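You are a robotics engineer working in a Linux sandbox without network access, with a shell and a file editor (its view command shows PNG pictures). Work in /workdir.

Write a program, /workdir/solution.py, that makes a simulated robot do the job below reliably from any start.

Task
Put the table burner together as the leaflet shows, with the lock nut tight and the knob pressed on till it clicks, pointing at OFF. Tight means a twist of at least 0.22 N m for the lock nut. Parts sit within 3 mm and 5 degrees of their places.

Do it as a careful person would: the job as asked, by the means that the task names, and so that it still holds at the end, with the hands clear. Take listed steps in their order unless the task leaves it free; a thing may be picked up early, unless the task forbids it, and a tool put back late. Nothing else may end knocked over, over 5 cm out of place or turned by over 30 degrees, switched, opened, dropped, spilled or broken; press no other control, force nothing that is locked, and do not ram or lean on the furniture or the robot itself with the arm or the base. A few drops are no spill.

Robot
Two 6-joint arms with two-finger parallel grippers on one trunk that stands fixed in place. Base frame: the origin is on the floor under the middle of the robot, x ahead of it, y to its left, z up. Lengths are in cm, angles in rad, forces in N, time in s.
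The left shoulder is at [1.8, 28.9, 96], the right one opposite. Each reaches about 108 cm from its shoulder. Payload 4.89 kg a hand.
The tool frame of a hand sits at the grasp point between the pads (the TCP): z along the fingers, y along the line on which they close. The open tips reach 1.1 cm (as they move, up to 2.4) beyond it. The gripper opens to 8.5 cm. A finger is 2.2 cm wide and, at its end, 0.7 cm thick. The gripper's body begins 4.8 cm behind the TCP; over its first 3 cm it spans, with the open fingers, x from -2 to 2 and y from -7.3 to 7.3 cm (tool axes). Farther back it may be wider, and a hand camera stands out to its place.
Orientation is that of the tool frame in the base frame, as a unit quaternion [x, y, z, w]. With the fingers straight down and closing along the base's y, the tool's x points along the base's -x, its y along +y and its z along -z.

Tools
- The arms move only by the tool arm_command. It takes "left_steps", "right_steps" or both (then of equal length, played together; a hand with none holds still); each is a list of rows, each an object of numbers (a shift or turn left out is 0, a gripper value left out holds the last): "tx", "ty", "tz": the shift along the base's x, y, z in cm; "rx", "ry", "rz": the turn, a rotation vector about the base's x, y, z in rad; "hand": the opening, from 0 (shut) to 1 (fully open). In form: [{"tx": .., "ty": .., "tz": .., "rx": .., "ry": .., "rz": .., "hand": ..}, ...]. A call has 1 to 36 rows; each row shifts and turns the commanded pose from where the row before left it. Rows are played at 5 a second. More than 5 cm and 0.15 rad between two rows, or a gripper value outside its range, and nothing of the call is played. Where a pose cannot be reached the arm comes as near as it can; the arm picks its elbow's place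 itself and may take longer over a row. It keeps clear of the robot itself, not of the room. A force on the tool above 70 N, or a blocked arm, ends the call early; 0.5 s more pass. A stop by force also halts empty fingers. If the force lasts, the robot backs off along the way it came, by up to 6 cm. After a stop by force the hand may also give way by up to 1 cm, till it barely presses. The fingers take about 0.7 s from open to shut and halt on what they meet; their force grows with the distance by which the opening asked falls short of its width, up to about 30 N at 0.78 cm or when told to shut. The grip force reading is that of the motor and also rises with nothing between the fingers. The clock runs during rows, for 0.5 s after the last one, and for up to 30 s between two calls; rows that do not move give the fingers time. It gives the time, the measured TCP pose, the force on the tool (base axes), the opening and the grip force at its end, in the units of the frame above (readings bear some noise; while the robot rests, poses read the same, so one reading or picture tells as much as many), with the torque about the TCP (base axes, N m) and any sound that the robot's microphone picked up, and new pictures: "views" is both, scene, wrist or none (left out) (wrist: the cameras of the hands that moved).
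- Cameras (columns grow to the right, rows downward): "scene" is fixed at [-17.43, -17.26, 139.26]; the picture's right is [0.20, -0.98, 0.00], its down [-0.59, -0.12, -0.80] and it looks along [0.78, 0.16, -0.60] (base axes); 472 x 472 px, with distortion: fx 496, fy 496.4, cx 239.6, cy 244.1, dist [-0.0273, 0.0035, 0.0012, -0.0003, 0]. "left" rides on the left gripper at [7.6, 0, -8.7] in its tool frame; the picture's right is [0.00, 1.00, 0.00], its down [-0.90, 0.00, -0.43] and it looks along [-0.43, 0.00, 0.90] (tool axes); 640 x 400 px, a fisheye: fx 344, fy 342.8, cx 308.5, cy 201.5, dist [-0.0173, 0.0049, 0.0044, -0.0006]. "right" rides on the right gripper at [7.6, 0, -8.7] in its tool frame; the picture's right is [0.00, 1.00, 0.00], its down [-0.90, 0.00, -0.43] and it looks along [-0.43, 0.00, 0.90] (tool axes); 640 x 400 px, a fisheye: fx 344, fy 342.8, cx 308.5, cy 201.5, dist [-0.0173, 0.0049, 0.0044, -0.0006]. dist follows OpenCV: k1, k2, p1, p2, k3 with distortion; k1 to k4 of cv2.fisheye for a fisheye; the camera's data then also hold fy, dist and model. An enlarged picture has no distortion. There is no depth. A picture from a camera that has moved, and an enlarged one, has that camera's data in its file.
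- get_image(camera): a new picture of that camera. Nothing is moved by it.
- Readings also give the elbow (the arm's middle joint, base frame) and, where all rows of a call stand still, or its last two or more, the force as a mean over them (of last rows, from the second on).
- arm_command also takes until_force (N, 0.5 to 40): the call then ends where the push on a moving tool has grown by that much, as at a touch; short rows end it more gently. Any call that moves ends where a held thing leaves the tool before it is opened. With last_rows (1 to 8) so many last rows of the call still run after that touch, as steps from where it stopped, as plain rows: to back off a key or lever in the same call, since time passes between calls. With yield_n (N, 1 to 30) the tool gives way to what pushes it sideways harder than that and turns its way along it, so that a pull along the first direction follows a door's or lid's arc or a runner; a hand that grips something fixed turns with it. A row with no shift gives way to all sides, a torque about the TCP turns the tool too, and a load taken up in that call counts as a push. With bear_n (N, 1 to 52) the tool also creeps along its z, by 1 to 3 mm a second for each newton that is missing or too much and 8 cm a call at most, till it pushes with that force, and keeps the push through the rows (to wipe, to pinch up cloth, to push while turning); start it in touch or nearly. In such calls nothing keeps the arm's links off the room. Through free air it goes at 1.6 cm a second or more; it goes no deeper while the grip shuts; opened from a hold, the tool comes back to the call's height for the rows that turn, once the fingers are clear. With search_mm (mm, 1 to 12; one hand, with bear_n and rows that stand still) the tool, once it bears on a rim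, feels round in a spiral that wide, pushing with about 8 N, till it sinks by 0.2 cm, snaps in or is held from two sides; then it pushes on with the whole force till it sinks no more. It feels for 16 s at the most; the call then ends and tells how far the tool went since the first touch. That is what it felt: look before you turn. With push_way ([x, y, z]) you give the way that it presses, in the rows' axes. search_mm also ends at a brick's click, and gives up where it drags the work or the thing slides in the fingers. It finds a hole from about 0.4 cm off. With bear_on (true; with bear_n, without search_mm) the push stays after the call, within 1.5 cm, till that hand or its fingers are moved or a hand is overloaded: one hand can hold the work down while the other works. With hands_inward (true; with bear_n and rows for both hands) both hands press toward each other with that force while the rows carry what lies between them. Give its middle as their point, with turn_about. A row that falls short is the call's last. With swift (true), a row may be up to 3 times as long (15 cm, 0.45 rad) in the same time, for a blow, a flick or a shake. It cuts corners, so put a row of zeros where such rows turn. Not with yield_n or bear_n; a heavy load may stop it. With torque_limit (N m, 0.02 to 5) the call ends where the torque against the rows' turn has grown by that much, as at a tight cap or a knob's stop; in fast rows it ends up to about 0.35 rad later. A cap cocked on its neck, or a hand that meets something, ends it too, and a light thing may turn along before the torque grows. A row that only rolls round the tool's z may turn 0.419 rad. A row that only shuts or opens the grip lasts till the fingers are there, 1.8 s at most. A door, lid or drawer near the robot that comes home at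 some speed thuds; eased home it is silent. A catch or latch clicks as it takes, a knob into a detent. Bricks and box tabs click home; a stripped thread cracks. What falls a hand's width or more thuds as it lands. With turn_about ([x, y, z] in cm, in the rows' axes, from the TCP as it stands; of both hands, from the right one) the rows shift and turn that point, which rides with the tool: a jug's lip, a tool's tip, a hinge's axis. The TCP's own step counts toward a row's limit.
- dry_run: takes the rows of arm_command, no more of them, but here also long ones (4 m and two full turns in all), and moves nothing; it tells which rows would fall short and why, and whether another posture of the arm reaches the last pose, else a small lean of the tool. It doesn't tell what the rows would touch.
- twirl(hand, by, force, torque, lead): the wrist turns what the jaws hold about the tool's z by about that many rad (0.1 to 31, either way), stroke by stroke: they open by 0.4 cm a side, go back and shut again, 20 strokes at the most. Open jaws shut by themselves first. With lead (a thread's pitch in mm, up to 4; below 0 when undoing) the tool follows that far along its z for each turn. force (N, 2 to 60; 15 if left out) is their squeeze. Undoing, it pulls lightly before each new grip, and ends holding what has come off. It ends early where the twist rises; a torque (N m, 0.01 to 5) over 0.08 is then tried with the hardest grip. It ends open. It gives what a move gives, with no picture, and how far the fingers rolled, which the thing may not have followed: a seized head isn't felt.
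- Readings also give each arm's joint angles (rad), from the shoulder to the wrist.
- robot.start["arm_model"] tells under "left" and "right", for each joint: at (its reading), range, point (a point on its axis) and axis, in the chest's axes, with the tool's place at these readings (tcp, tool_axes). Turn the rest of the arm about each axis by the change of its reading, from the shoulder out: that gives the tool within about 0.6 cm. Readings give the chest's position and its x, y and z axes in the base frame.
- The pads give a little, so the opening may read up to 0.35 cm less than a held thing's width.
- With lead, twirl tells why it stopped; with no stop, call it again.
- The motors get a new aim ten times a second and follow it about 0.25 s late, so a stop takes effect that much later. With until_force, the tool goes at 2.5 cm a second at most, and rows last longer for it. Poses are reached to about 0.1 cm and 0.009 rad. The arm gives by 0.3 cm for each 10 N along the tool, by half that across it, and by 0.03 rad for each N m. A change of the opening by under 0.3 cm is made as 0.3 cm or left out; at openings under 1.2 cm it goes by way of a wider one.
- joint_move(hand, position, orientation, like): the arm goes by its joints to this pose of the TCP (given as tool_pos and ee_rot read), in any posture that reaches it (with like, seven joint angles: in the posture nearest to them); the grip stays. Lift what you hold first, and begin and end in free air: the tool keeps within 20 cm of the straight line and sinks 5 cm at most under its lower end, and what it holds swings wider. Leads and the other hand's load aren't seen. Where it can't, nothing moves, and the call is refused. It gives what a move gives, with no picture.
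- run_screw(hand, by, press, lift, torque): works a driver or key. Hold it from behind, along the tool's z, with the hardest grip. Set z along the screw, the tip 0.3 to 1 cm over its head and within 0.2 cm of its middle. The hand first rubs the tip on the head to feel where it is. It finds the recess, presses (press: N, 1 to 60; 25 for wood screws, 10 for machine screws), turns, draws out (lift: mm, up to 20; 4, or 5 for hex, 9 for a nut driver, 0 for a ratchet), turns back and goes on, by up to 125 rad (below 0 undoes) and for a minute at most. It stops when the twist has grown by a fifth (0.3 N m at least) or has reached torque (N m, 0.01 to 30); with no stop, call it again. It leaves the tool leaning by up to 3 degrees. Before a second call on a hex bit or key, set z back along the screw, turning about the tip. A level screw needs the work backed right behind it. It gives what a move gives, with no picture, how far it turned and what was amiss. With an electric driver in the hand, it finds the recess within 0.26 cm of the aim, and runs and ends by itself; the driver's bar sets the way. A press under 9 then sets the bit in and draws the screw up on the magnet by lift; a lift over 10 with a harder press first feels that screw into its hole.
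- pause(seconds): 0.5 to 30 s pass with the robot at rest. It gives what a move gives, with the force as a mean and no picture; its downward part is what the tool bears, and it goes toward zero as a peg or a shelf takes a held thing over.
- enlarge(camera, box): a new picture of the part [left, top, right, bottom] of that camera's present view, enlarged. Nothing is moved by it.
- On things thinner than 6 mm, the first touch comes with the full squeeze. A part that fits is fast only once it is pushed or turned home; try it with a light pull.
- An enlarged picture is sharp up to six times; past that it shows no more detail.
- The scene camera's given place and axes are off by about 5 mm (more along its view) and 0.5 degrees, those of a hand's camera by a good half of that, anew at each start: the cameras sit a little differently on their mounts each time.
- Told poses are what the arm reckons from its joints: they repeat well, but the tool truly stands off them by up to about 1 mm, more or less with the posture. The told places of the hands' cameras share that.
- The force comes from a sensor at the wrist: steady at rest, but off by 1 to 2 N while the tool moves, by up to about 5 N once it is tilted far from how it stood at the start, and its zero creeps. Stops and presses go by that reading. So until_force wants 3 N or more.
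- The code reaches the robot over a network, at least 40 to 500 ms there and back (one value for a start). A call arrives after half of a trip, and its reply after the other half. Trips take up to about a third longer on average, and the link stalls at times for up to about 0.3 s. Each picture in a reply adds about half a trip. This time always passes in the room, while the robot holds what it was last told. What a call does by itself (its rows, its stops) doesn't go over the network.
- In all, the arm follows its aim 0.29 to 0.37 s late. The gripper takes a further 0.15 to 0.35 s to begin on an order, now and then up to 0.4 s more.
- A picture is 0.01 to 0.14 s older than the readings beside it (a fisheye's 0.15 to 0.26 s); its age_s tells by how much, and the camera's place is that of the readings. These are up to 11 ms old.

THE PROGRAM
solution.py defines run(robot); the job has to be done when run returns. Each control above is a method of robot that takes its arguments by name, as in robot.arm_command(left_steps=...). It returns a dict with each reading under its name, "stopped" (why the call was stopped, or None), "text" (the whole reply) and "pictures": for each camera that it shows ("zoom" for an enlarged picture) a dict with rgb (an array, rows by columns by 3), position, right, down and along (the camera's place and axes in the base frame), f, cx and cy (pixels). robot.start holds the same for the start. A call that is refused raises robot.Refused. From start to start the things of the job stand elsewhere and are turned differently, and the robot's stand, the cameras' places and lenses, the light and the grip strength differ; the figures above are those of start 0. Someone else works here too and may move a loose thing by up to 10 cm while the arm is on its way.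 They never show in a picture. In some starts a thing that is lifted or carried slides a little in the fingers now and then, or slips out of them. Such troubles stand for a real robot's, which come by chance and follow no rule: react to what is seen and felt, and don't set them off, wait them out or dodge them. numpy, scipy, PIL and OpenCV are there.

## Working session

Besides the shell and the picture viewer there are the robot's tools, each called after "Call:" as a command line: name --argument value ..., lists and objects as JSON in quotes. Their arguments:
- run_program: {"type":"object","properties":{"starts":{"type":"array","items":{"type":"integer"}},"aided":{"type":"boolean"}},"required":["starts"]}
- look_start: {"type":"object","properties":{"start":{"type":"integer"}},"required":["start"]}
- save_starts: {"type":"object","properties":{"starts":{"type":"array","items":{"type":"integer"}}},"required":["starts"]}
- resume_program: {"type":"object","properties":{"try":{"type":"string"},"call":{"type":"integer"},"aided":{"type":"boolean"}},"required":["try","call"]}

Start 0 reads:
time_s: 0.0
left_tool_pos: [54.71, 12.27, 100.67]
left_ee_rot: [0.0, 1.0, -0.001, 0.0]
left_ft_force: [0.0, 0.0, 0.0]
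left_wrist_torque: [0.0, 0.0, 0.0]
left_width: 8.53
left_gripper_force: 0.0
left_joint angles: [0.311, 0.199, 0.0, 1.703, 1.902, 1.571, 0.311]
left_elbow: [13.81, 38.8, 137.7]
right_tool_pos: [63.94, -42.34, 105.22]
right_ee_rot: [0.0, 1.0, 0.0, 0.0]
right_ft_force: [0.0, 0.0, 0.0]
right_wrist_torque: [0.0, 0.0, 0.0]
right_width: 8.53
right_gripper_force: 0.1
right_joint angles: [-0.239, 0.19, 0.0, 1.593, 1.784, 1.571, -0.239]
right_elbow: [14.01, -43.2, 137.71]
chest position: [0.0, 0.02, 96.01]
chest axes: [[1.0, 0.0, 0.0], [0.0, 1.0, 0.0], [0.0, 0.0, 1.0]]
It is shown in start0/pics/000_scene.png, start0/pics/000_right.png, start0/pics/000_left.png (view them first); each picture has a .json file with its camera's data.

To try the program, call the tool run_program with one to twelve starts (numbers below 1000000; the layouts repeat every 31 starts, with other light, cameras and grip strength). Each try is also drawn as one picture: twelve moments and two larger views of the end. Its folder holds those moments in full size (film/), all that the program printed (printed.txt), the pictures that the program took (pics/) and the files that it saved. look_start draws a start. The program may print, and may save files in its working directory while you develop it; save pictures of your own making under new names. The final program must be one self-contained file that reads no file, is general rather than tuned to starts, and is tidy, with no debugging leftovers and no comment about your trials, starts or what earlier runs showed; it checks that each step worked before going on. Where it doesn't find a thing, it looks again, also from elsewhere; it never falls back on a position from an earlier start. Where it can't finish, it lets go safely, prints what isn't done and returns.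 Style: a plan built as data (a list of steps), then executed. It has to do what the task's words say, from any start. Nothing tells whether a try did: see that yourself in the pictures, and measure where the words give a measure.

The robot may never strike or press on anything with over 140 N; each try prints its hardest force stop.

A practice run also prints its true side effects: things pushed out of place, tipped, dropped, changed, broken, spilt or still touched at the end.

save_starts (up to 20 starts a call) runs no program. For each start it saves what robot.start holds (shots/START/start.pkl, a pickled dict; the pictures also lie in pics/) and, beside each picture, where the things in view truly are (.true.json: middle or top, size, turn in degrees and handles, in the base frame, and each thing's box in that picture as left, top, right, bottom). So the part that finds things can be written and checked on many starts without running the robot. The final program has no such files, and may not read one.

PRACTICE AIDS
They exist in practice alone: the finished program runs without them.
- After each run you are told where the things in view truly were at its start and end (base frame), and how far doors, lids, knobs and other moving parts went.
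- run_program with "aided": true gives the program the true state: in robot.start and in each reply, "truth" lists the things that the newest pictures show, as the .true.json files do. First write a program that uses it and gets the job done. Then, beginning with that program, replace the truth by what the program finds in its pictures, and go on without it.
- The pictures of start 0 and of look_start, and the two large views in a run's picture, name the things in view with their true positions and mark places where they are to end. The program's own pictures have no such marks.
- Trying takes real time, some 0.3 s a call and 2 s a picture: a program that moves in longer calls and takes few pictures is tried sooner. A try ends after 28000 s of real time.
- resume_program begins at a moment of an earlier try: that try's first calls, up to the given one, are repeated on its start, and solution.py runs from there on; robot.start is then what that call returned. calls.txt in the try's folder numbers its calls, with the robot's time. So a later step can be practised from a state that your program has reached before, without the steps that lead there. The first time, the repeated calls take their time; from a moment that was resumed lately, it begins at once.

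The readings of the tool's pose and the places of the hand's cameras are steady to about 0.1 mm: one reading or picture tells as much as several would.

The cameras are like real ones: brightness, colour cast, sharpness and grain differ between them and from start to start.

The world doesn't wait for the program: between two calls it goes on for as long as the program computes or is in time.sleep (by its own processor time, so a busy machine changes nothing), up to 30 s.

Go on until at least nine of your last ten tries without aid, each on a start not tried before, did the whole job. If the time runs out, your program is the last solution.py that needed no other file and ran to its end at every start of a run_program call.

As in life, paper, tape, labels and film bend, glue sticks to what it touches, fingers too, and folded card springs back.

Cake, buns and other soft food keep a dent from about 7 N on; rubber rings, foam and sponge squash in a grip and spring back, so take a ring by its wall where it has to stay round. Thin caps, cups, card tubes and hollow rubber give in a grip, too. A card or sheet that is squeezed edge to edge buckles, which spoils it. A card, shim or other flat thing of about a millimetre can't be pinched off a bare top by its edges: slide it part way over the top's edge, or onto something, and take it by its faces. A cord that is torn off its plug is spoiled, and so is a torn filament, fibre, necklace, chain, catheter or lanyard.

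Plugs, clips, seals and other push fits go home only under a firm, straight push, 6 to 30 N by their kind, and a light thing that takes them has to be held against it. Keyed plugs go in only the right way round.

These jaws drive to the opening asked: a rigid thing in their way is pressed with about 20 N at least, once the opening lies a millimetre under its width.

```bash
cd /workdir; ls -laR . | head -50; cat start0/pics/*.json; nproc; free -g; python3 -c "import cv2, scipy, numpy; print(cv2.__version__, scipy.__version__, numpy.__version__)"; pip list 2>/dev/null
```

```text
.:
total 16
drwxr-xr-x  4 agent agent 4096 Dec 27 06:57 .
drwxr-xr-x 22 root  root  4096 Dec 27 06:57 ..
drwxr-xr-x  2 agent agent 4096 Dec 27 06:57 pics
drwxr-xr-x  3 agent agent 4096 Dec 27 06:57 start0

./pics:
total 8
drwxr-xr-x 2 agent agent 4096 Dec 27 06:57 .
drwxr-xr-x 4 agent agent 4096 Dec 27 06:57 ..

./start0:
total 12
drwxr-xr-x 3 agent agent 4096 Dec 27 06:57 .
drwxr-xr-x 4 agent agent 4096 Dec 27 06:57 ..
drwxr-xr-x 2 agent agent 4096 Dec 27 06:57 pics

./start0/pics:
total 1076
drwxr-xr-x 2 agent agent   4096 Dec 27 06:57 .
drwxr-xr-x 3 agent agent   4096 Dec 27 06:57 ..
-rw-r--r-- 1 agent agent    271 Jan  1  1970 000_left.json
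-rw-r--r-- 1 agent agent 434378 Jan  1  1970 000_left.png
-rw-r--r-- 1 agent agent    270 Jan  1  1970 000_right.json
-rw-r--r-- 1 agent agent 343450 Jan  1  1970 000_right.png
-rw-r--r-- 1 agent agent    277 Jan  1  1970 000_scene.json
-rw-r--r-- 1 agent agent 297477 Jan  1  1970 000_scene.png
{"position": [47.09, 12.28, 109.35], "right": [-0.0002, 1.0, 0.0013], "down": [0.9034, -0.0004, 0.4289], "along": [0.4289, 0.0012, -0.9034], "f": 344.0, "cx": 308.5, "cy": 201.5, "fy": 342.8, "dist": [-0.0173, 0.0049, 0.0044, -0.0006], "model": "fisheye", "age_s": 0.224}{"position": [56.26, -42.33, 113.91], "right": [0.0003, 1.0, 0.002], "down": [0.9034, -0.0011, 0.4289], "along": [0.4289, 0.0018, -0.9034], "f": 344.0, "cx": 308.5, "cy": 201.5, "fy": 342.8, "dist": [-0.0173, 0.0049, 0.0044, -0.0006], "model": "fisheye", "age_s": 0.197}{"position": [-17.43, -17.26, 139.26], "right": [0.2018, -0.9794, 0.0], "down": [-0.5875, -0.1211, -0.8002], "along": [0.7837, 0.1615, -0.5998], "f": 496.0, "cx": 239.6, "cy": 244.1, "fy": 496.4, "dist": [-0.0273, 0.0035, 0.0012, -0.0003, 0], "model": "radial", "age_s": 0.092}2
               total        used        free      shared  buff/cache   available
Mem:               3           0           3           0           0           3
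Swap:              0           0           0
4.12.0 1.16.1 2.3.5
```

View /workdir/start0/pics/000_scene.png

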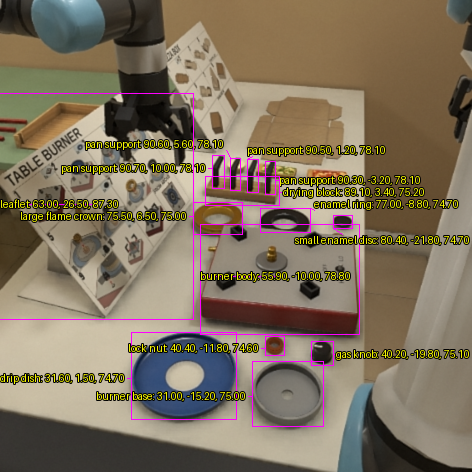

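View /workdir/start0/pics/000_right.png

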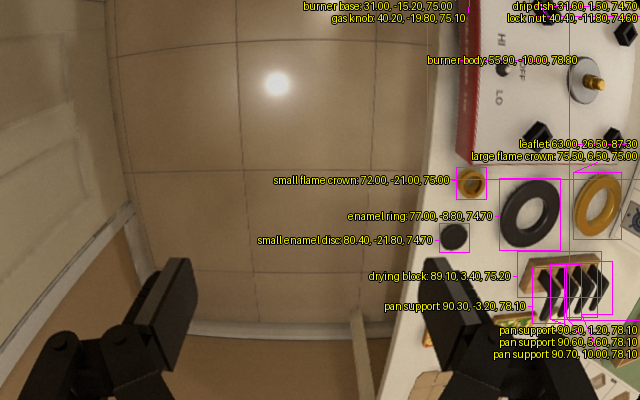

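View /workdir/start0/pics/000_left.png

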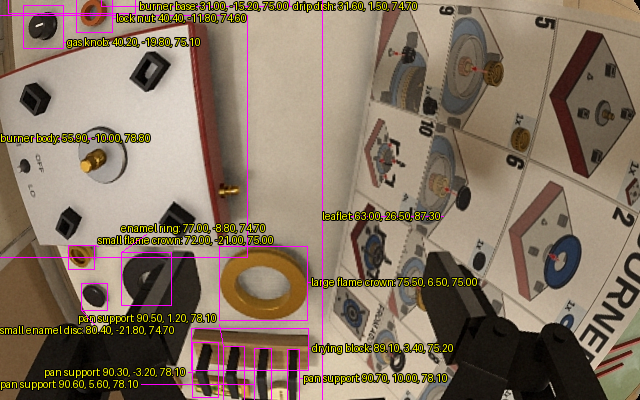

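Call:
save_starts --starts '[0,1,2,3,4,5,6,7,8,9,10,11,12,13,14,15,16,17,18,19]'

```text
shots/0: start.pkl, pics/000_scene.true.json, pics/000_right.true.json, pics/000_left.true.json
shots/1: start.pkl, pics/000_scene.true.json, pics/000_right.true.json, pics/000_left.true.json
shots/2: start.pkl, pics/000_scene.true.json, pics/000_right.true.json, pics/000_left.true.json
shots/3: start.pkl, pics/000_scene.true.json, pics/000_right.true.json, pics/000_left.true.json
shots/4: start.pkl, pics/000_scene.true.json, pics/000_right.true.json, pics/000_left.true.json
shots/5: start.pkl, pics/000_scene.true.json, pics/000_right.true.json, pics/000_left.true.json
shots/6: start.pkl, pics/000_scene.true.json, pics/000_right.true.json, pics/000_left.true.json
shots/7: start.pkl, pics/000_scene.true.json, pics/000_right.true.json, pics/000_left.true.json
shots/8: start.pkl, pics/000_scene.true.json, pics/000_right.true.json, pics/000_left.true.json
shots/9: start.pkl, pics/000_scene.true.json, pics/000_right.true.json, pics/000_left.true.json
shots/10: start.pkl, pics/000_scene.true.json, pics/000_right.true.json, pics/000_left.true.json
shots/11: start.pkl, pics/000_scene.true.json, pics/000_right.true.json, pics/000_left.true.json
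shots/12: start.pkl, pics/000_scene.true.json, pics/000_right.true.json, pics/000_left.true.json
shots/13: start.pkl, pics/000_scene.true.json, pics/000_right.true.json, pics/000_left.true.json
shots/14: start.pkl, pics/000_scene.true.json, pics/000_right.true.json, pics/000_left.true.json
shots/15: start.pkl, pics/000_scene.true.json, pics/000_right.true.json, pics/000_left.true.json
shots/16: start.pkl, pics/000_scene.true.json, pics/000_right.true.json, pics/000_left.true.json
shots/17: start.pkl, pics/000_scene.true.json, pics/000_right.true.json, pics/000_left.true.json
shots/18: start.pkl, pics/000_scene.true.json, pics/000_right.true.json, pics/000_left.true.json
shots/19: start.pkl, pics/000_scene.true.json, pics/000_right.true.json, pics/000_left.true.json
```

```bash
cd /workdir; ls -R shots | head -40; cat shots/0/pics/*scene*.true.json; python3 -c "
import pickle
d=pickle.load(open('shots/0/start.pkl','rb'))
for k,v in d.items():
    if k=='pictures':
        for c,p in v.items(): print(c,{a:(b if a!='rgb' else b.shape) for a,b in p.items()})
    else: print(k,repr(v))
"
```

```text
shots:
0
1
10
11
12
13
14
15
16
17
18
19
2
3
4
5
6
7
8
9

shots/0:
pics
start.pkl

shots/0/pics:
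000_left.json
000_left.png
000_left.true.json
000_right.json
000_right.png
000_right.true.json
000_scene.json
000_scene.png
000_scene.true.json

shots/1:
pics
start.pkl
{"time_s": 0.0, "things": [{"name": "burner body", "centre": [55.9, -10.0, 78.8], "size": [23.0, 29.5, 9.6], "yaw": 3.0, "tilt": 0, "foot_top_z": [74.0, 83.6], "box": [200, 224, 359, 334]}, {"name": "pan support", "centre": [90.3, -3.2, 78.1], "size": [6.8, 1.2, 7.4], "yaw": 179.0, "tilt": 2, "foot_top_z": [74.3, 82.0], "box": [265, 161, 275, 194]}, {"name": "pan support", "centre": [90.5, 1.2, 78.1], "size": [6.8, 1.2, 7.4], "yaw": 179.0, "tilt": 2, "foot_top_z": [74.3, 82.0], "box": [247, 159, 258, 192]}, {"name": "pan support", "centre": [90.6, 5.6, 78.1], "size": [6.8, 1.2, 7.4], "yaw": 179.0, "tilt": 2, "foot_top_z": [74.3, 82.0], "box": [230, 158, 240, 190]}, {"name": "pan support", "centre": [90.7, 10.0, 78.1], "size": [6.8, 1.2, 7.4], "yaw": 179.0, "tilt": 2, "foot_top_z": [74.3, 82.0], "box": [212, 155, 224, 188]}, {"name": "drip dish", "centre": [31.6, 1.5, 74.7], "size": [16.6, 16.6, 1.4], "yaw": 6.0, "tilt": 0, "foot_top_z": [74.0, 75.4], "box": [131, 332, 236, 419]}, {"name": "burner base", "centre": [31.0, -15.2, 75.0], "size": [10.8, 10.8, 2.0], "yaw": 6.0, "tilt": 0, "foot_top_z": [74.0, 76.0], "box": [252, 361, 323, 426]}, {"name": "small flame crown", "centre": [72.0, -21.0, 75.0], "size": [3.8, 3.8, 2.0], "yaw": 0.0, "tilt": 0, "foot_top_z": [74.0, 76.0]}, {"name": "small enamel disc", "centre": [80.4, -21.8, 74.7], "size": [4.2, 4.2, 1.5], "yaw": 9.0, "tilt": 0, "foot_top_z": [74.0, 75.5], "box": [333, 215, 352, 228]}, {"name": "large flame crown", "centre": [75.5, 6.5, 75.0], "size": [11.2, 11.2, 2.1], "yaw": -1.0, "tilt": 0, "foot_top_z": [74.0, 76.1], "box": [193, 202, 242, 234]}, {"name":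 "enamel ring", "centre": [77.0, -8.8, 74.7], "size": [11.4, 11.4, 1.5], "yaw": -4.0, "tilt": 0, "foot_top_z": [74.0, 75.5], "box": [260, 208, 310, 232]}, {"name": "lock nut", "centre": [40.4, -11.8, 74.6], "size": [3.2, 3.2, 1.2], "yaw": 0.0, "tilt": 0, "foot_top_z": [74.0, 75.2], "box": [265, 336, 284, 355]}, {"name": "gas knob", "centre": [40.2, -19.8, 75.1], "size": [3.4, 3.2, 2.3], "yaw": 0.0, "tilt": 0, "foot_top_z": [74.0, 76.3], "box": [311, 341, 333, 365]}, {"name": "leaflet", "centre": [63.0, 26.5, 87.3], "size": [42.0, 19.3, 26.5], "yaw": -6.0, "tilt": 0, "foot_top_z": [74.0, 100.5], "box": [-5, 93, 193, 319]}, {"name": "drying block", "centre": [89.1, 3.4, 75.2], "size": [6.0, 17.6, 2.4], "yaw": -1.0, "tilt": 0, "foot_top_z": [74.0, 76.4], "box": [205, 176, 279, 205]}]}stopped None
text 'time_s: 0.0\nleft_tool_pos: [54.71, 12.27, 100.67]\nleft_ee_rot: [0.0, 1.0, -0.001, 0.0]\nleft_ft_force: [0.0, 0.0, 0.0]\nleft_wrist_torque: [0.0, 0.0, 0.0]\nleft_width: 8.53\nleft_gripper_force: 0.0\nleft_joint angles: [0.311, 0.199, 0.0, 1.703, 1.902, 1.571, 0.311]\nleft_elbow: [13.81, 38.8, 137.7]\nright_tool_pos: [63.94, -42.34, 105.22]\nright_ee_rot: [0.0, 1.0, 0.0, 0.0]\nright_ft_force: [0.0, 0.0, 0.0]\nright_wrist_torque: [0.0, 0.0, 0.0]\nright_width: 8.53\nright_gripper_force: 0.1\nright_joint angles: [-0.239, 0.19, 0.0, 1.593, 1.784, 1.571, -0.239]\nright_elbow: [14.01, -43.2, 137.71]\nchest position: [0.0, 0.02, 96.01]\nchest axes: [[1.0, 0.0, 0.0], [0.0, 1.0, 0.0], [0.0, 0.0, 1.0]]'
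time_s 0.0
left_tool_pos [54.71, 12.27, 100.67]
left_ee_rot [0.0, 1.0, -0.001, 0.0]
left_ft_force [0.0, 0.0, 0.0]
left_wrist_torque [0.0, 0.0, 0.0]
left_width 8.53
left_gripper_force 0.0
left_joint angles [0.311, 0.199, 0.0, 1.703, 1.902, 1.571, 0.311]
left_elbow [13.81, 38.8, 137.7]
right_tool_pos [63.94, -42.34, 105.22]
right_ee_rot [0.0, 1.0, 0.0, 0.0]
right_ft_force [0.0, 0.0, 0.0]
right_wrist_torque [0.0, 0.0, 0.0]
right_width 8.53
right_gripper_force 0.1
right_joint angles [-0.239, 0.19, 0.0, 1.593, 1.784, 1.571, -0.239]
right_elbow [14.01, -43.2, 137.71]
chest position [0.0, 0.02, 96.01]
chest axes [[1.0, 0.0, 0.0], [0.0, 1.0, 0.0], [0.0, 0.0, 1.0]]
scene {'position': array([-17.43, -17.26, 139.26]), 'right': array([ 0.2018, -0.9794,  0.    ]), 'down': array([-0.5875, -0.1211, -0.8002]), 'along': array([ 0.7837,  0.1615, -0.5998]), 'f': 496.0, 'cx': 239.6, 'cy': 244.1, 'fy': 496.4, 'dist': array([-0.0273,  0.0035,  0.0012, -0.0003,  0.    ]), 'model': 'radial', 'age_s': 0.092, 'rgb': (472, 472, 3)}
right {'position': array([ 56.26, -42.33, 113.91]), 'right': array([3.e-04, 1.e+00, 2.e-03]), 'down': array([ 0.9034, -0.0011,  0.4289]), 'along': array([ 0.4289,  0.0018, -0.9034]), 'f': 344.0, 'cx': 308.5, 'cy': 201.5, 'fy': 342.8, 'dist': array([-0.0173,  0.0049,  0.0044, -0.0006]), 'model': 'fisheye', 'age_s': 0.197, 'rgb': (400, 640, 3)}
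left {'position': array([ 47.09,  12.28, 109.35]), 'right': array([-2.0e-04,  1.0e+00,  1.3e-03]), 'down': array([ 9.034e-01, -4.000e-04,  4.289e-01]), 'along': array([ 0.4289,  0.0012, -0.9034]), 'f': 344.0, 'cx': 308.5, 'cy': 201.5, 'fy': 342.8, 'dist': array([-0.0173,  0.0049,  0.0044, -0.0006]), 'model': 'fisheye', 'age_s': 0.224, 'rgb': (400, 640, 3)}
arm_model {'left': {'at': [0.31067, 0.19862, 0.0, 1.70414, 1.90311, 1.56992, 0.31119], 'range': [[-2.96706, 2.96706], [-1.65806, 1.95477], [0.0, 0.0], [0.03491, 2.86234], [-1.15192, 4.76475], [-2.96706, 2.96706], [-3.05433, 3.05433]], 'point': [[6.0, 42.0, 0.0], [1.78, 28.86, 0.0], [1.78, 28.86, 0.0], [13.77, 38.77, 41.66], [49.05, 27.44, 28.89], [45.17, 15.35, 28.89], [54.69, 12.28, 18.89]], 'axis': [[0.0, 0.0, -1.0], [0.3057, 0.9521, 0.0], [0.0, 0.0, 0.0], [0.3057, 0.9521, 0.0], [-0.3057, -0.9521, 0.0], [0.9521, -0.3057, 0.0003], [0.0, 0.0009, 1.0]], 'slides': [False, False, False, False, False, False, False], 'tcp': [54.7, 12.27, 4.69], 'tool_axes': [[-1.0, -0.0006, 0.0], [-0.0006, 1.0, -0.0009], [0.0, -0.0009, -1.0]]}, 'right': {'at': [-0.23946, 0.19024, 0.0, 1.59366, 1.78425, 1.5708, -0.23963], 'range': [[-2.96706, 2.96706], [-1.65806, 1.95477], [0.0, 0.0], [0.03491, 2.86234], [-1.15192, 4.76475], [-2.96706, 2.96706], [-3.05433, 3.05433]], 'point': [[6.0, -42.0, 0.0], [9.27, -28.59, 0.0], [9.27, -28.59, 0.0], [13.98, -43.23, 41.73], [51.2, -52.32, 33.44], [54.21, -39.98, 33.44], [63.93, -42.35, 23.44]], 'axis': [[0.0, 0.0, 1.0], [0.2372, 0.9715, 0.0], [0.0, 0.0, 0.0], [0.2372, 0.9715, 0.0], [-0.2372, -0.9715, 0.0], [-0.9715, 0.2372, -0.0003], [0.0002, -0.0001, -1.0]], 'slides': [False, False, False, False, False, False, False], 'tcp': [63.93, -42.35, 9.24], 'tool_axes': [[-1.0, -0.0001, -0.0002], [-0.0001, 1.0, -0.0001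], [0.0002, -0.0001, -1.0]]}}
```

Call:
save_starts --starts '[20,21,22,23,24,25,26,27,28,29,30]'

```text
shots/20: start.pkl, pics/000_scene.true.json, pics/000_right.true.json, pics/000_left.true.json
shots/21: start.pkl, pics/000_scene.true.json, pics/000_right.true.json, pics/000_left.true.json
shots/22: start.pkl, pics/000_scene.true.json, pics/000_right.true.json, pics/000_left.true.json
shots/23: start.pkl, pics/000_scene.true.json, pics/000_right.true.json, pics/000_left.true.json
shots/24: start.pkl, pics/000_scene.true.json, pics/000_right.true.json, pics/000_left.true.json
shots/25: start.pkl, pics/000_scene.true.json, pics/000_right.true.json, pics/000_left.true.json
shots/26: start.pkl, pics/000_scene.true.json, pics/000_right.true.json, pics/000_left.true.json
shots/27: start.pkl, pics/000_scene.true.json, pics/000_right.true.json, pics/000_left.true.json
shots/28: start.pkl, pics/000_scene.true.json, pics/000_right.true.json, pics/000_left.true.json
shots/29: start.pkl, pics/000_scene.true.json, pics/000_right.true.json, pics/000_left.true.json
shots/30: start.pkl, pics/000_scene.true.json, pics/000_right.true.json, pics/000_left.true.json
```

```bash
cd /workdir; mkdir -p work; cat > work/sheet.py <<'E'
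import pickle, numpy as np, cv2, sys
def load(s): return pickle.load(open(f'/workdir/shots/{s}/start.pkl','rb'))
if __name__=='__main__':
    for k,rng in enumerate([range(0,12),range(12,24),range(24,31)]):
        ims=[]
        for s in rng:
            im=load(s)['pictures']['scene']['rgb'].copy()
            im=cv2.resize(im,(472,472))
            cv2.putText(im,str(s),(5,25),0,0.9,(255,255,0),2)
            ims.append(im)
        while len(ims)%4: ims.append(ims[0]*0)
        g=np.vstack([np.hstack(ims[i:i+4]) for i in range(0,len(ims),4)])
        cv2.imwrite(f'/workdir/work/sheet{k}.png',g[...,::-1])
E
python3 work/sheet.py
python3 - <<'E'
import json,pickle
for s in range(31):
    d=pickle.load(open(f'/workdir/shots/{s}/start.pkl','rb'))
    T={}
    for c in ['scene','left','right']:
        t=json.load(open(f'/workdir/shots/{s}/pics/000_{c}.true.json'))['things']
        k=0
        for x in t:
            n=x['name']
            if n=='pan support': continue
            T[n]=x
    print(s,d['left_tool_pos'],d['right_tool_pos'],d['pictures']['scene']['position'],d['pictures']['scene']['rgb'].shape,d['pictures']['left']['rgb'].shape, 'z',T['burner body']['foot_top_z'])
    print('   ',' | '.join(f"{n.split()[-2][:3] if ' ' in n else ''}{n.split()[-1][:4]} {x['centre'][0]:.0f},{x['centre'][1]:.0f} y{x['yaw']:.0f}" for n,x in T.items()))
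E
```

```text
0 [54.71, 12.27, 100.67] [63.94, -42.34, 105.22] [-17.43 -17.26 139.26] (472, 472, 3) (400, 640, 3) z [74.0, 83.6]
    burbody 56,-10 y3 | dridish 32,2 y6 | burbase 31,-15 y6 | flacrow 72,-21 y0 | enadisc 80,-22 y9 | flacrow 76,6 y-1 | enaring 77,-9 y-4 | locnut 40,-12 y0 | gasknob 40,-20 y0 | leaf 63,26 y-6 | drybloc 89,3 y-1
1 [54.89, 11.41, 104.17] [65.27, -28.2, 104.15] [145.12 -82.96 212.17] (472, 472, 3) (400, 640, 3) z [74.0, 83.6]
    burbody 56,-5 y2 | dridish 32,2 y4 | burbase 29,-19 y-11 | flacrow 74,-19 y-16 | enadisc 81,-20 y5 | flacrow 80,6 y-1 | enaring 77,-8 y-2 | locnut 41,-13 y8 | gasknob 40,-21 y-9 | leaf 50,25 y0 | drybloc 89,-13 y-6
2 [53.0, 18.35, 104.17] [68.46, -41.9, 106.13] [117.4  -36.33 152.15] (472, 472, 3) (400, 640, 3) z [74.0, 83.6]
    burbody 57,-8 y-1 | dridish 34,4 y6 | burbase 29,-15 y-9 | flacrow 72,-22 y-11 | enadisc 79,-22 y-18 | flacrow 77,4 y-1 | enaring 77,-11 y1 | locnut 40,-11 y3 | gasknob 40,-16 y2 | leaf 61,24 y0
3 [53.8, 15.82, 107.37] [65.31, -28.21, 106.78] [ 99.76 -51.91 157.27] (472, 472, 3) (400, 640, 3) z [74.0, 83.6]
    burbody 57,-4 y4 | dridish 32,4 y-2 | burbase 31,-14 y2 | flacrow 66,-24 y1 | enadisc 84,-20 y20 | flacrow 78,5 y8 | enaring 77,-9 y0 | locnut 41,-11 y-6 | gasknob 51,-23 y-8 | leaf 49,25 y0
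4 [53.43, 16.87, 101.41] [54.73, -35.03, 103.56] [  0.36 -17.71 161.01] (472, 472, 3) (400, 640, 3) z [74.0, 83.6]
    burbody 56,-8 y-5 | dridish 31,2 y-4 | burbase 29,-17 y14 | flacrow 74,-22 y14 | enadisc 83,-22 y9 | flacrow 77,4 y-3 | enaring 77,-10 y1 | locnut 40,-12 y-6 | gasknob 40,-19 y1 | leaf 62,27 y-6
5 [64.34, 18.81, 102.86] [64.0, -41.86, 109.91] [152.46 -49.92 163.7 ] (472, 472, 3) (400, 640, 3) z [74.0, 83.6]
    burbody 58,-6 y2 | dridish 30,6 y2 | burbase 28,-16 y-6 | flacrow 73,-21 y-5 | enadisc 79,-21 y8 | flacrow 79,4 y-2 | enaring 77,-9 y0 | locnut 40,-13 y4 | gasknob 38,-22 y5 | leaf 61,26 y0
6 [58.31, 17.72, 109.82] [69.2, -34.08, 101.32] [135.42 -90.17 153.32] (472, 472, 3) (400, 640, 3) z [74.0, 83.6]
    burbody 56,-4 y-1 | dridish 32,4 y-12 | burbase 28,-18 y-5 | flacrow 71,-21 y-19 | enadisc 81,-22 y20 | flacrow 76,6 y-1 | enaring 76,-10 y-7 | locnut 40,-14 y-6 | gasknob 39,-23 y-4 | leaf 57,26 y-4 | pizslic 101,-17 y3 | drybloc 89,-4 y-7
7 [54.16, 14.47, 110.09] [61.65, -38.0, 103.56] [  3.78 -65.63 138.63] (472, 472, 3) (400, 640, 3) z [74.0, 83.6]
    burbody 55,-6 y1 | dridish 31,2 y8 | burbase 30,-18 y19 | flacrow 72,-18 y20 | enadisc 85,-20 y-31 | flacrow 76,6 y0 | enaring 77,-7 y-3 | locnut 40,-14 y-3 | gasknob 40,-21 y3 | leaf 58,26 y1
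8 [65.17, 24.89, 107.67] [49.7, -33.63, 109.12] [120.14 -61.32 187.96] (472, 472, 3) (400, 640, 3) z [74.0, 83.6]
    burbody 58,-5 y1 | dridish 33,8 y9 | burbase 30,-16 y12 | flacrow 74,-22 y5 | enadisc 86,-21 y-28 | flacrow 77,6 y6 | enaring 77,-9 y0 | locnut 42,-11 y-31 | gasknob 41,-17 y16 | leaf 66,25 y-2
9 [58.15, 14.85, 108.39] [58.57, -38.85, 101.82] [117.59 -25.54 157.37] (472, 472, 3) (400, 640, 3) z [74.0, 83.6]
    burbody 56,-6 y4 | dridish 30,1 y-1 | burbase 30,-18 y14 | flacrow 74,-20 y-3 | enadisc 81,-22 y16 | flacrow 78,4 y-2 | enaring 77,-10 y-5 | locnut 40,-15 y3 | gasknob 40,-23 y-1 | leaf 57,24 y4
10 [54.39, 13.83, 104.87] [64.19, -40.62, 104.15] [-12.   -27.23 142.83] (472, 472, 3) (400, 640, 3) z [74.0, 83.6]
    burbody 57,-4 y2 | dridish 33,3 y-3 | burbase 28,-16 y-6 | flacrow 73,-18 y-3 | enadisc 79,-20 y-14 | flacrow 78,6 y-3 | enaring 77,-7 y0 | locnut 42,-11 y-9 | gasknob 40,-21 y22 | leaf 64,27 y0
11 [54.57, 12.7, 101.01] [60.78, -32.7, 105.2] [110.22 -53.33 151.2 ] (472, 472, 3) (400, 640, 3) z [74.0, 83.6]
    burbody 56,-5 y-1 | dridish 32,3 y-2 | burbase 29,-15 y6 | flacrow 73,-21 y-6 | enadisc 85,-21 y30 | flacrow 76,6 y6 | enaring 77,-10 y0 | locnut 40,-11 y-1 | gasknob 46,-23 y8 | leaf 60,26 y-6 | drybloc 88,0 y3
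12 [53.6, 16.22, 101.77] [65.28, -28.19, 101.83] [111.68 -63.79 136.66] (472, 472, 3) (400, 640, 3) z [74.0, 83.6]
    burbody 57,-7 y-4 | dridish 31,1 y-7 | burbase 29,-16 y4 | flacrow 74,-20 y-4 | enadisc 86,-20 y8 | flacrow 77,5 y-7 | enaring 78,-10 y1 | locnut 39,-12 y19 | gasknob 40,-22 y2 | leaf 56,24 y1 | drybloc 89,-1 y2
13 [64.2, 18.61, 108.31] [67.03, -32.19, 104.39] [112.01 -39.28 158.82] (472, 472, 3) (400, 640, 3) z [74.0, 83.6]
    burbody 56,-5 y-2 | dridish 32,0 y2 | burbase 28,-16 y-7 | flacrow 72,-22 y11 | enadisc 86,-18 y-11 | flacrow 77,6 y1 | enaring 76,-8 y-3 | locnut 39,-13 y-6 | gasknob 40,-23 y9 | leaf 58,27 y-8
14 [55.05, 10.65, 110.28] [52.3, -30.53, 103.67] [118.68  31.37 158.98] (472, 472, 3) (400, 640, 3) z [74.0, 83.6]
    burbody 57,-6 y5 | dridish 34,2 y0 | burbase 29,-16 y17 | flacrow 75,-21 y13 | enadisc 81,-19 y-3 | flacrow 77,6 y-3 | enaring 77,-9 y0 | locnut 40,-12 y13 | gasknob 40,-19 y35 | leaf 52,36 y-42
15 [53.7, 16.17, 107.39] [60.64, -41.9, 111.24] [120.67 -37.02 151.04] (472, 472, 3) (400, 640, 3) z [74.0, 83.6]
    burbody 57,-6 y4 | dridish 32,2 y-3 | burbase 30,-14 y-7 | flacrow 75,-20 y-29 | enadisc 82,-22 y3 | flacrow 77,6 y-1 | enaring 79,-9 y-6 | locnut 40,-13 y-3 | gasknob 41,-21 y5 | leaf 58,25 y-7
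16 [53.84, 15.6, 109.35] [54.35, -32.04, 105.4] [118.5  -35.99 154.  ] (472, 472, 3) (400, 640, 3) z [74.0, 83.6]
    burbody 58,-5 y1 | dridish 35,1 y4 | burbase 28,-15 y0 | flacrow 74,-23 y-7 | enadisc 83,-20 y6 | flacrow 78,4 y6 | enaring 77,-9 y0 | locnut 40,-13 y10 | gasknob 40,-22 y16 | leaf 67,24 y2
17 [55.34, 9.1, 105.02] [64.83, -44.59, 103.88] [ 91.71 -54.97 165.32] (472, 472, 3) (400, 640, 3) z [74.0, 83.6]
    burbody 57,-7 y2 | dridish 34,2 y-5 | burbase 30,-16 y-11 | flacrow 74,-22 y-20 | enadisc 82,-20 y27 | flacrow 78,4 y1 | enaring 80,-9 y8 | locnut 41,-15 y3 | gasknob 40,-20 y0 | leaf 57,26 y-11
18 [55.19, 9.64, 109.15] [54.5, -27.75, 100.48] [130.35 -85.94 217.44] (472, 472, 3) (400, 640, 3) z [74.0, 83.6]
    burbody 58,-7 y1 | dridish 32,9 y-11 | burbase 30,-15 y-12 | flacrow 75,-20 y-9 | enadisc 86,-20 y-17 | flacrow 77,5 y1 | enaring 77,-9 y0 | locnut 39,-4 y23 | gasknob 42,-21 y-16 | leaf 67,24 y-2
19 [54.95, 11.23, 105.5] [65.26, -28.2, 105.46] [109.05 -69.11 144.9 ] (472, 472, 3) (400, 640, 3) z [74.0, 83.6]
    burbody 56,-4 y-5 | dridish 33,1 y4 | burbase 28,-20 y3 | flacrow 74,-21 y-15 | enadisc 89,-11 y-20 | flacrow 78,6 y6 | enaring 77,-9 y0 | locnut 37,-15 y-4 | gasknob 37,-20 y-8 | leaf 54,27 y-8
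20 [67.47, 20.72, 103.07] [52.34, -33.23, 102.7] [108.75 -56.66 150.53] (472, 472, 3) (400, 640, 3) z [74.0, 83.6]
    burbody 57,-4 y1 | dridish 34,3 y13 | burbase 30,-17 y-20 | flacrow 68,-23 y4 | enadisc 80,-21 y24 | flacrow 76,6 y-3 | enaring 77,-10 y0 | locnut 41,-12 y-2 | gasknob 42,-22 y7 | leaf 64,25 y1 | drybloc 90,-2 y-12
21 [53.36, 17.18, 103.29] [64.25, -35.35, 101.82] [106.85 -42.9  158.56] (472, 472, 3) (400, 640, 3) z [74.0, 83.6]
    burbody 56,-5 y0 | dridish 33,5 y-8 | burbase 30,-17 y16 | flacrow 74,-20 y9 | enadisc 81,-22 y0 | flacrow 78,4 y-7 | enaring 77,-9 y0 | locnut 40,-14 y-8 | gasknob 40,-20 y0 | leaf 59,28 y6
22 [59.77, 13.63, 107.07] [54.0, -38.43, 106.52] [160.54 -54.71 210.97] (472, 472, 3) (400, 640, 3) z [74.0, 83.6]
    burbody 57,-5 y-1 | dridish 32,2 y10 | burbase 30,-17 y13 | flacrow 74,-22 y0 | enadisc 80,-20 y-4 | flacrow 78,6 y-1 | enaring 78,-9 y-2 | locnut 41,-14 y-4 | gasknob 39,-21 y1 | leaf 65,26 y5
23 [51.61, 21.83, 110.21] [64.89, -31.79, 106.23] [141.28 -33.92 181.75] (472, 472, 3) (400, 640, 3) z [74.0, 83.6]
    burbody 56,-5 y-5 | dridish 32,5 y-2 | burbase 31,-20 y-1 | flacrow 74,-19 y2 | enadisc 83,-23 y3 | flacrow 77,5 y0 | enaring 77,-8 y4 | locnut 39,-9 y14 | gasknob 30,-8 y27 | leaf 65,27 y4
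24 [54.75, 11.99, 106.03] [58.02, -31.5, 100.64] [121.51 -47.13 148.18] (472, 472, 3) (400, 640, 3) z [74.0, 83.6]
    burbody 58,-9 y0 | dridish 30,7 y0 | burbase 29,-17 y16 | flacrow 74,-20 y-15 | enadisc 87,-15 y-2 | flacrow 77,5 y0 | enaring 77,-9 y0 | locnut 35,-6 y20 | gasknob 40,-21 y0 | leaf 65,27 y-9
25 [54.92, 11.33, 103.39] [56.72, -41.63, 102.46] [116.85 -52.48 144.65] (472, 472, 3) (400, 640, 3) z [74.0, 83.6]
    burbody 56,-4 y0 | dridish 32,5 y-12 | burbase 31,-18 y-9 | flacrow 75,-20 y-14 | enadisc 87,-20 y13 | flacrow 77,5 y9 | enaring 76,-10 y-7 | locnut 40,-8 y-9 | gasknob 40,-20 y0 | leaf 58,28 y-3
26 [53.85, 15.41, 110.94] [57.43, -28.26, 101.89] [108.97 -39.83 161.21] (472, 472, 3) (400, 640, 3) z [74.0, 83.6]
    burbody 56,-6 y1 | dridish 31,7 y0 | burbase 29,-18 y5 | flacrow 74,-23 y-2 | enadisc 86,-19 y2 | flacrow 76,5 y-9 | enaring 76,-9 y3 | locnut 40,-9 y-2 | gasknob 40,-22 y-9 | leaf 67,26 y-4
27 [53.96, 15.07, 109.61] [50.96, -23.42, 107.27] [110.12  38.65 171.91] (472, 472, 3) (400, 640, 3) z [74.0, 83.6]
    burbody 56,-5 y0 | dridish 31,4 y0 | burbase 28,-19 y9 | flacrow 74,-21 y-5 | enadisc 84,-22 y-11 | flacrow 77,6 y-5 | enaring 78,-9 y-12 | locnut 41,-8 y8 | gasknob 41,-19 y-3 | leaf 74,39 y43
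28 [53.77, 15.91, 109.8] [61.57, -30.57, 105.49] [117.42 -46.44 150.17] (472, 472, 3) (400, 640, 3) z [74.0, 83.6]
    burbody 57,-4 y-3 | dridish 33,3 y-1 | burbase 31,-14 y-5 | flacrow 75,-22 y-1 | enadisc 84,-20 y27 | flacrow 77,5 y-2 | enaring 77,-9 y0 | locnut 41,-9 y-13 | gasknob 42,-23 y8 | leaf 54,28 y-10
29 [54.45, 13.28, 100.76] [65.29, -28.22, 100.7] [  8.36 -18.57 166.01] (472, 472, 3) (400, 640, 3) z [74.0, 83.6]
    burbody 57,-7 y-3 | dridish 32,5 y6 | burbase 30,-16 y5 | flacrow 75,-23 y-13 | enadisc 82,-22 y10 | flacrow 78,5 y4 | enaring 77,-9 y0 | locnut 41,-11 y0 | gasknob 40,-17 y-2 | leaf 53,28 y-6
30 [53.11, 17.95, 105.59] [65.02, -32.79, 105.15] [ -1.35  -1.33 149.21] (472, 472, 3) (400, 640, 3) z [74.0, 83.6]
    burbody 58,-3 y1 | dridish 31,2 y2 | burbase 30,-16 y7 | flacrow 66,-22 y-14 | enadisc 83,-21 y3 | enaring 78,-11 y0 | locnut 41,-14 y-17 | gasknob 41,-19 y8 | leaf 82,9 y-119
```

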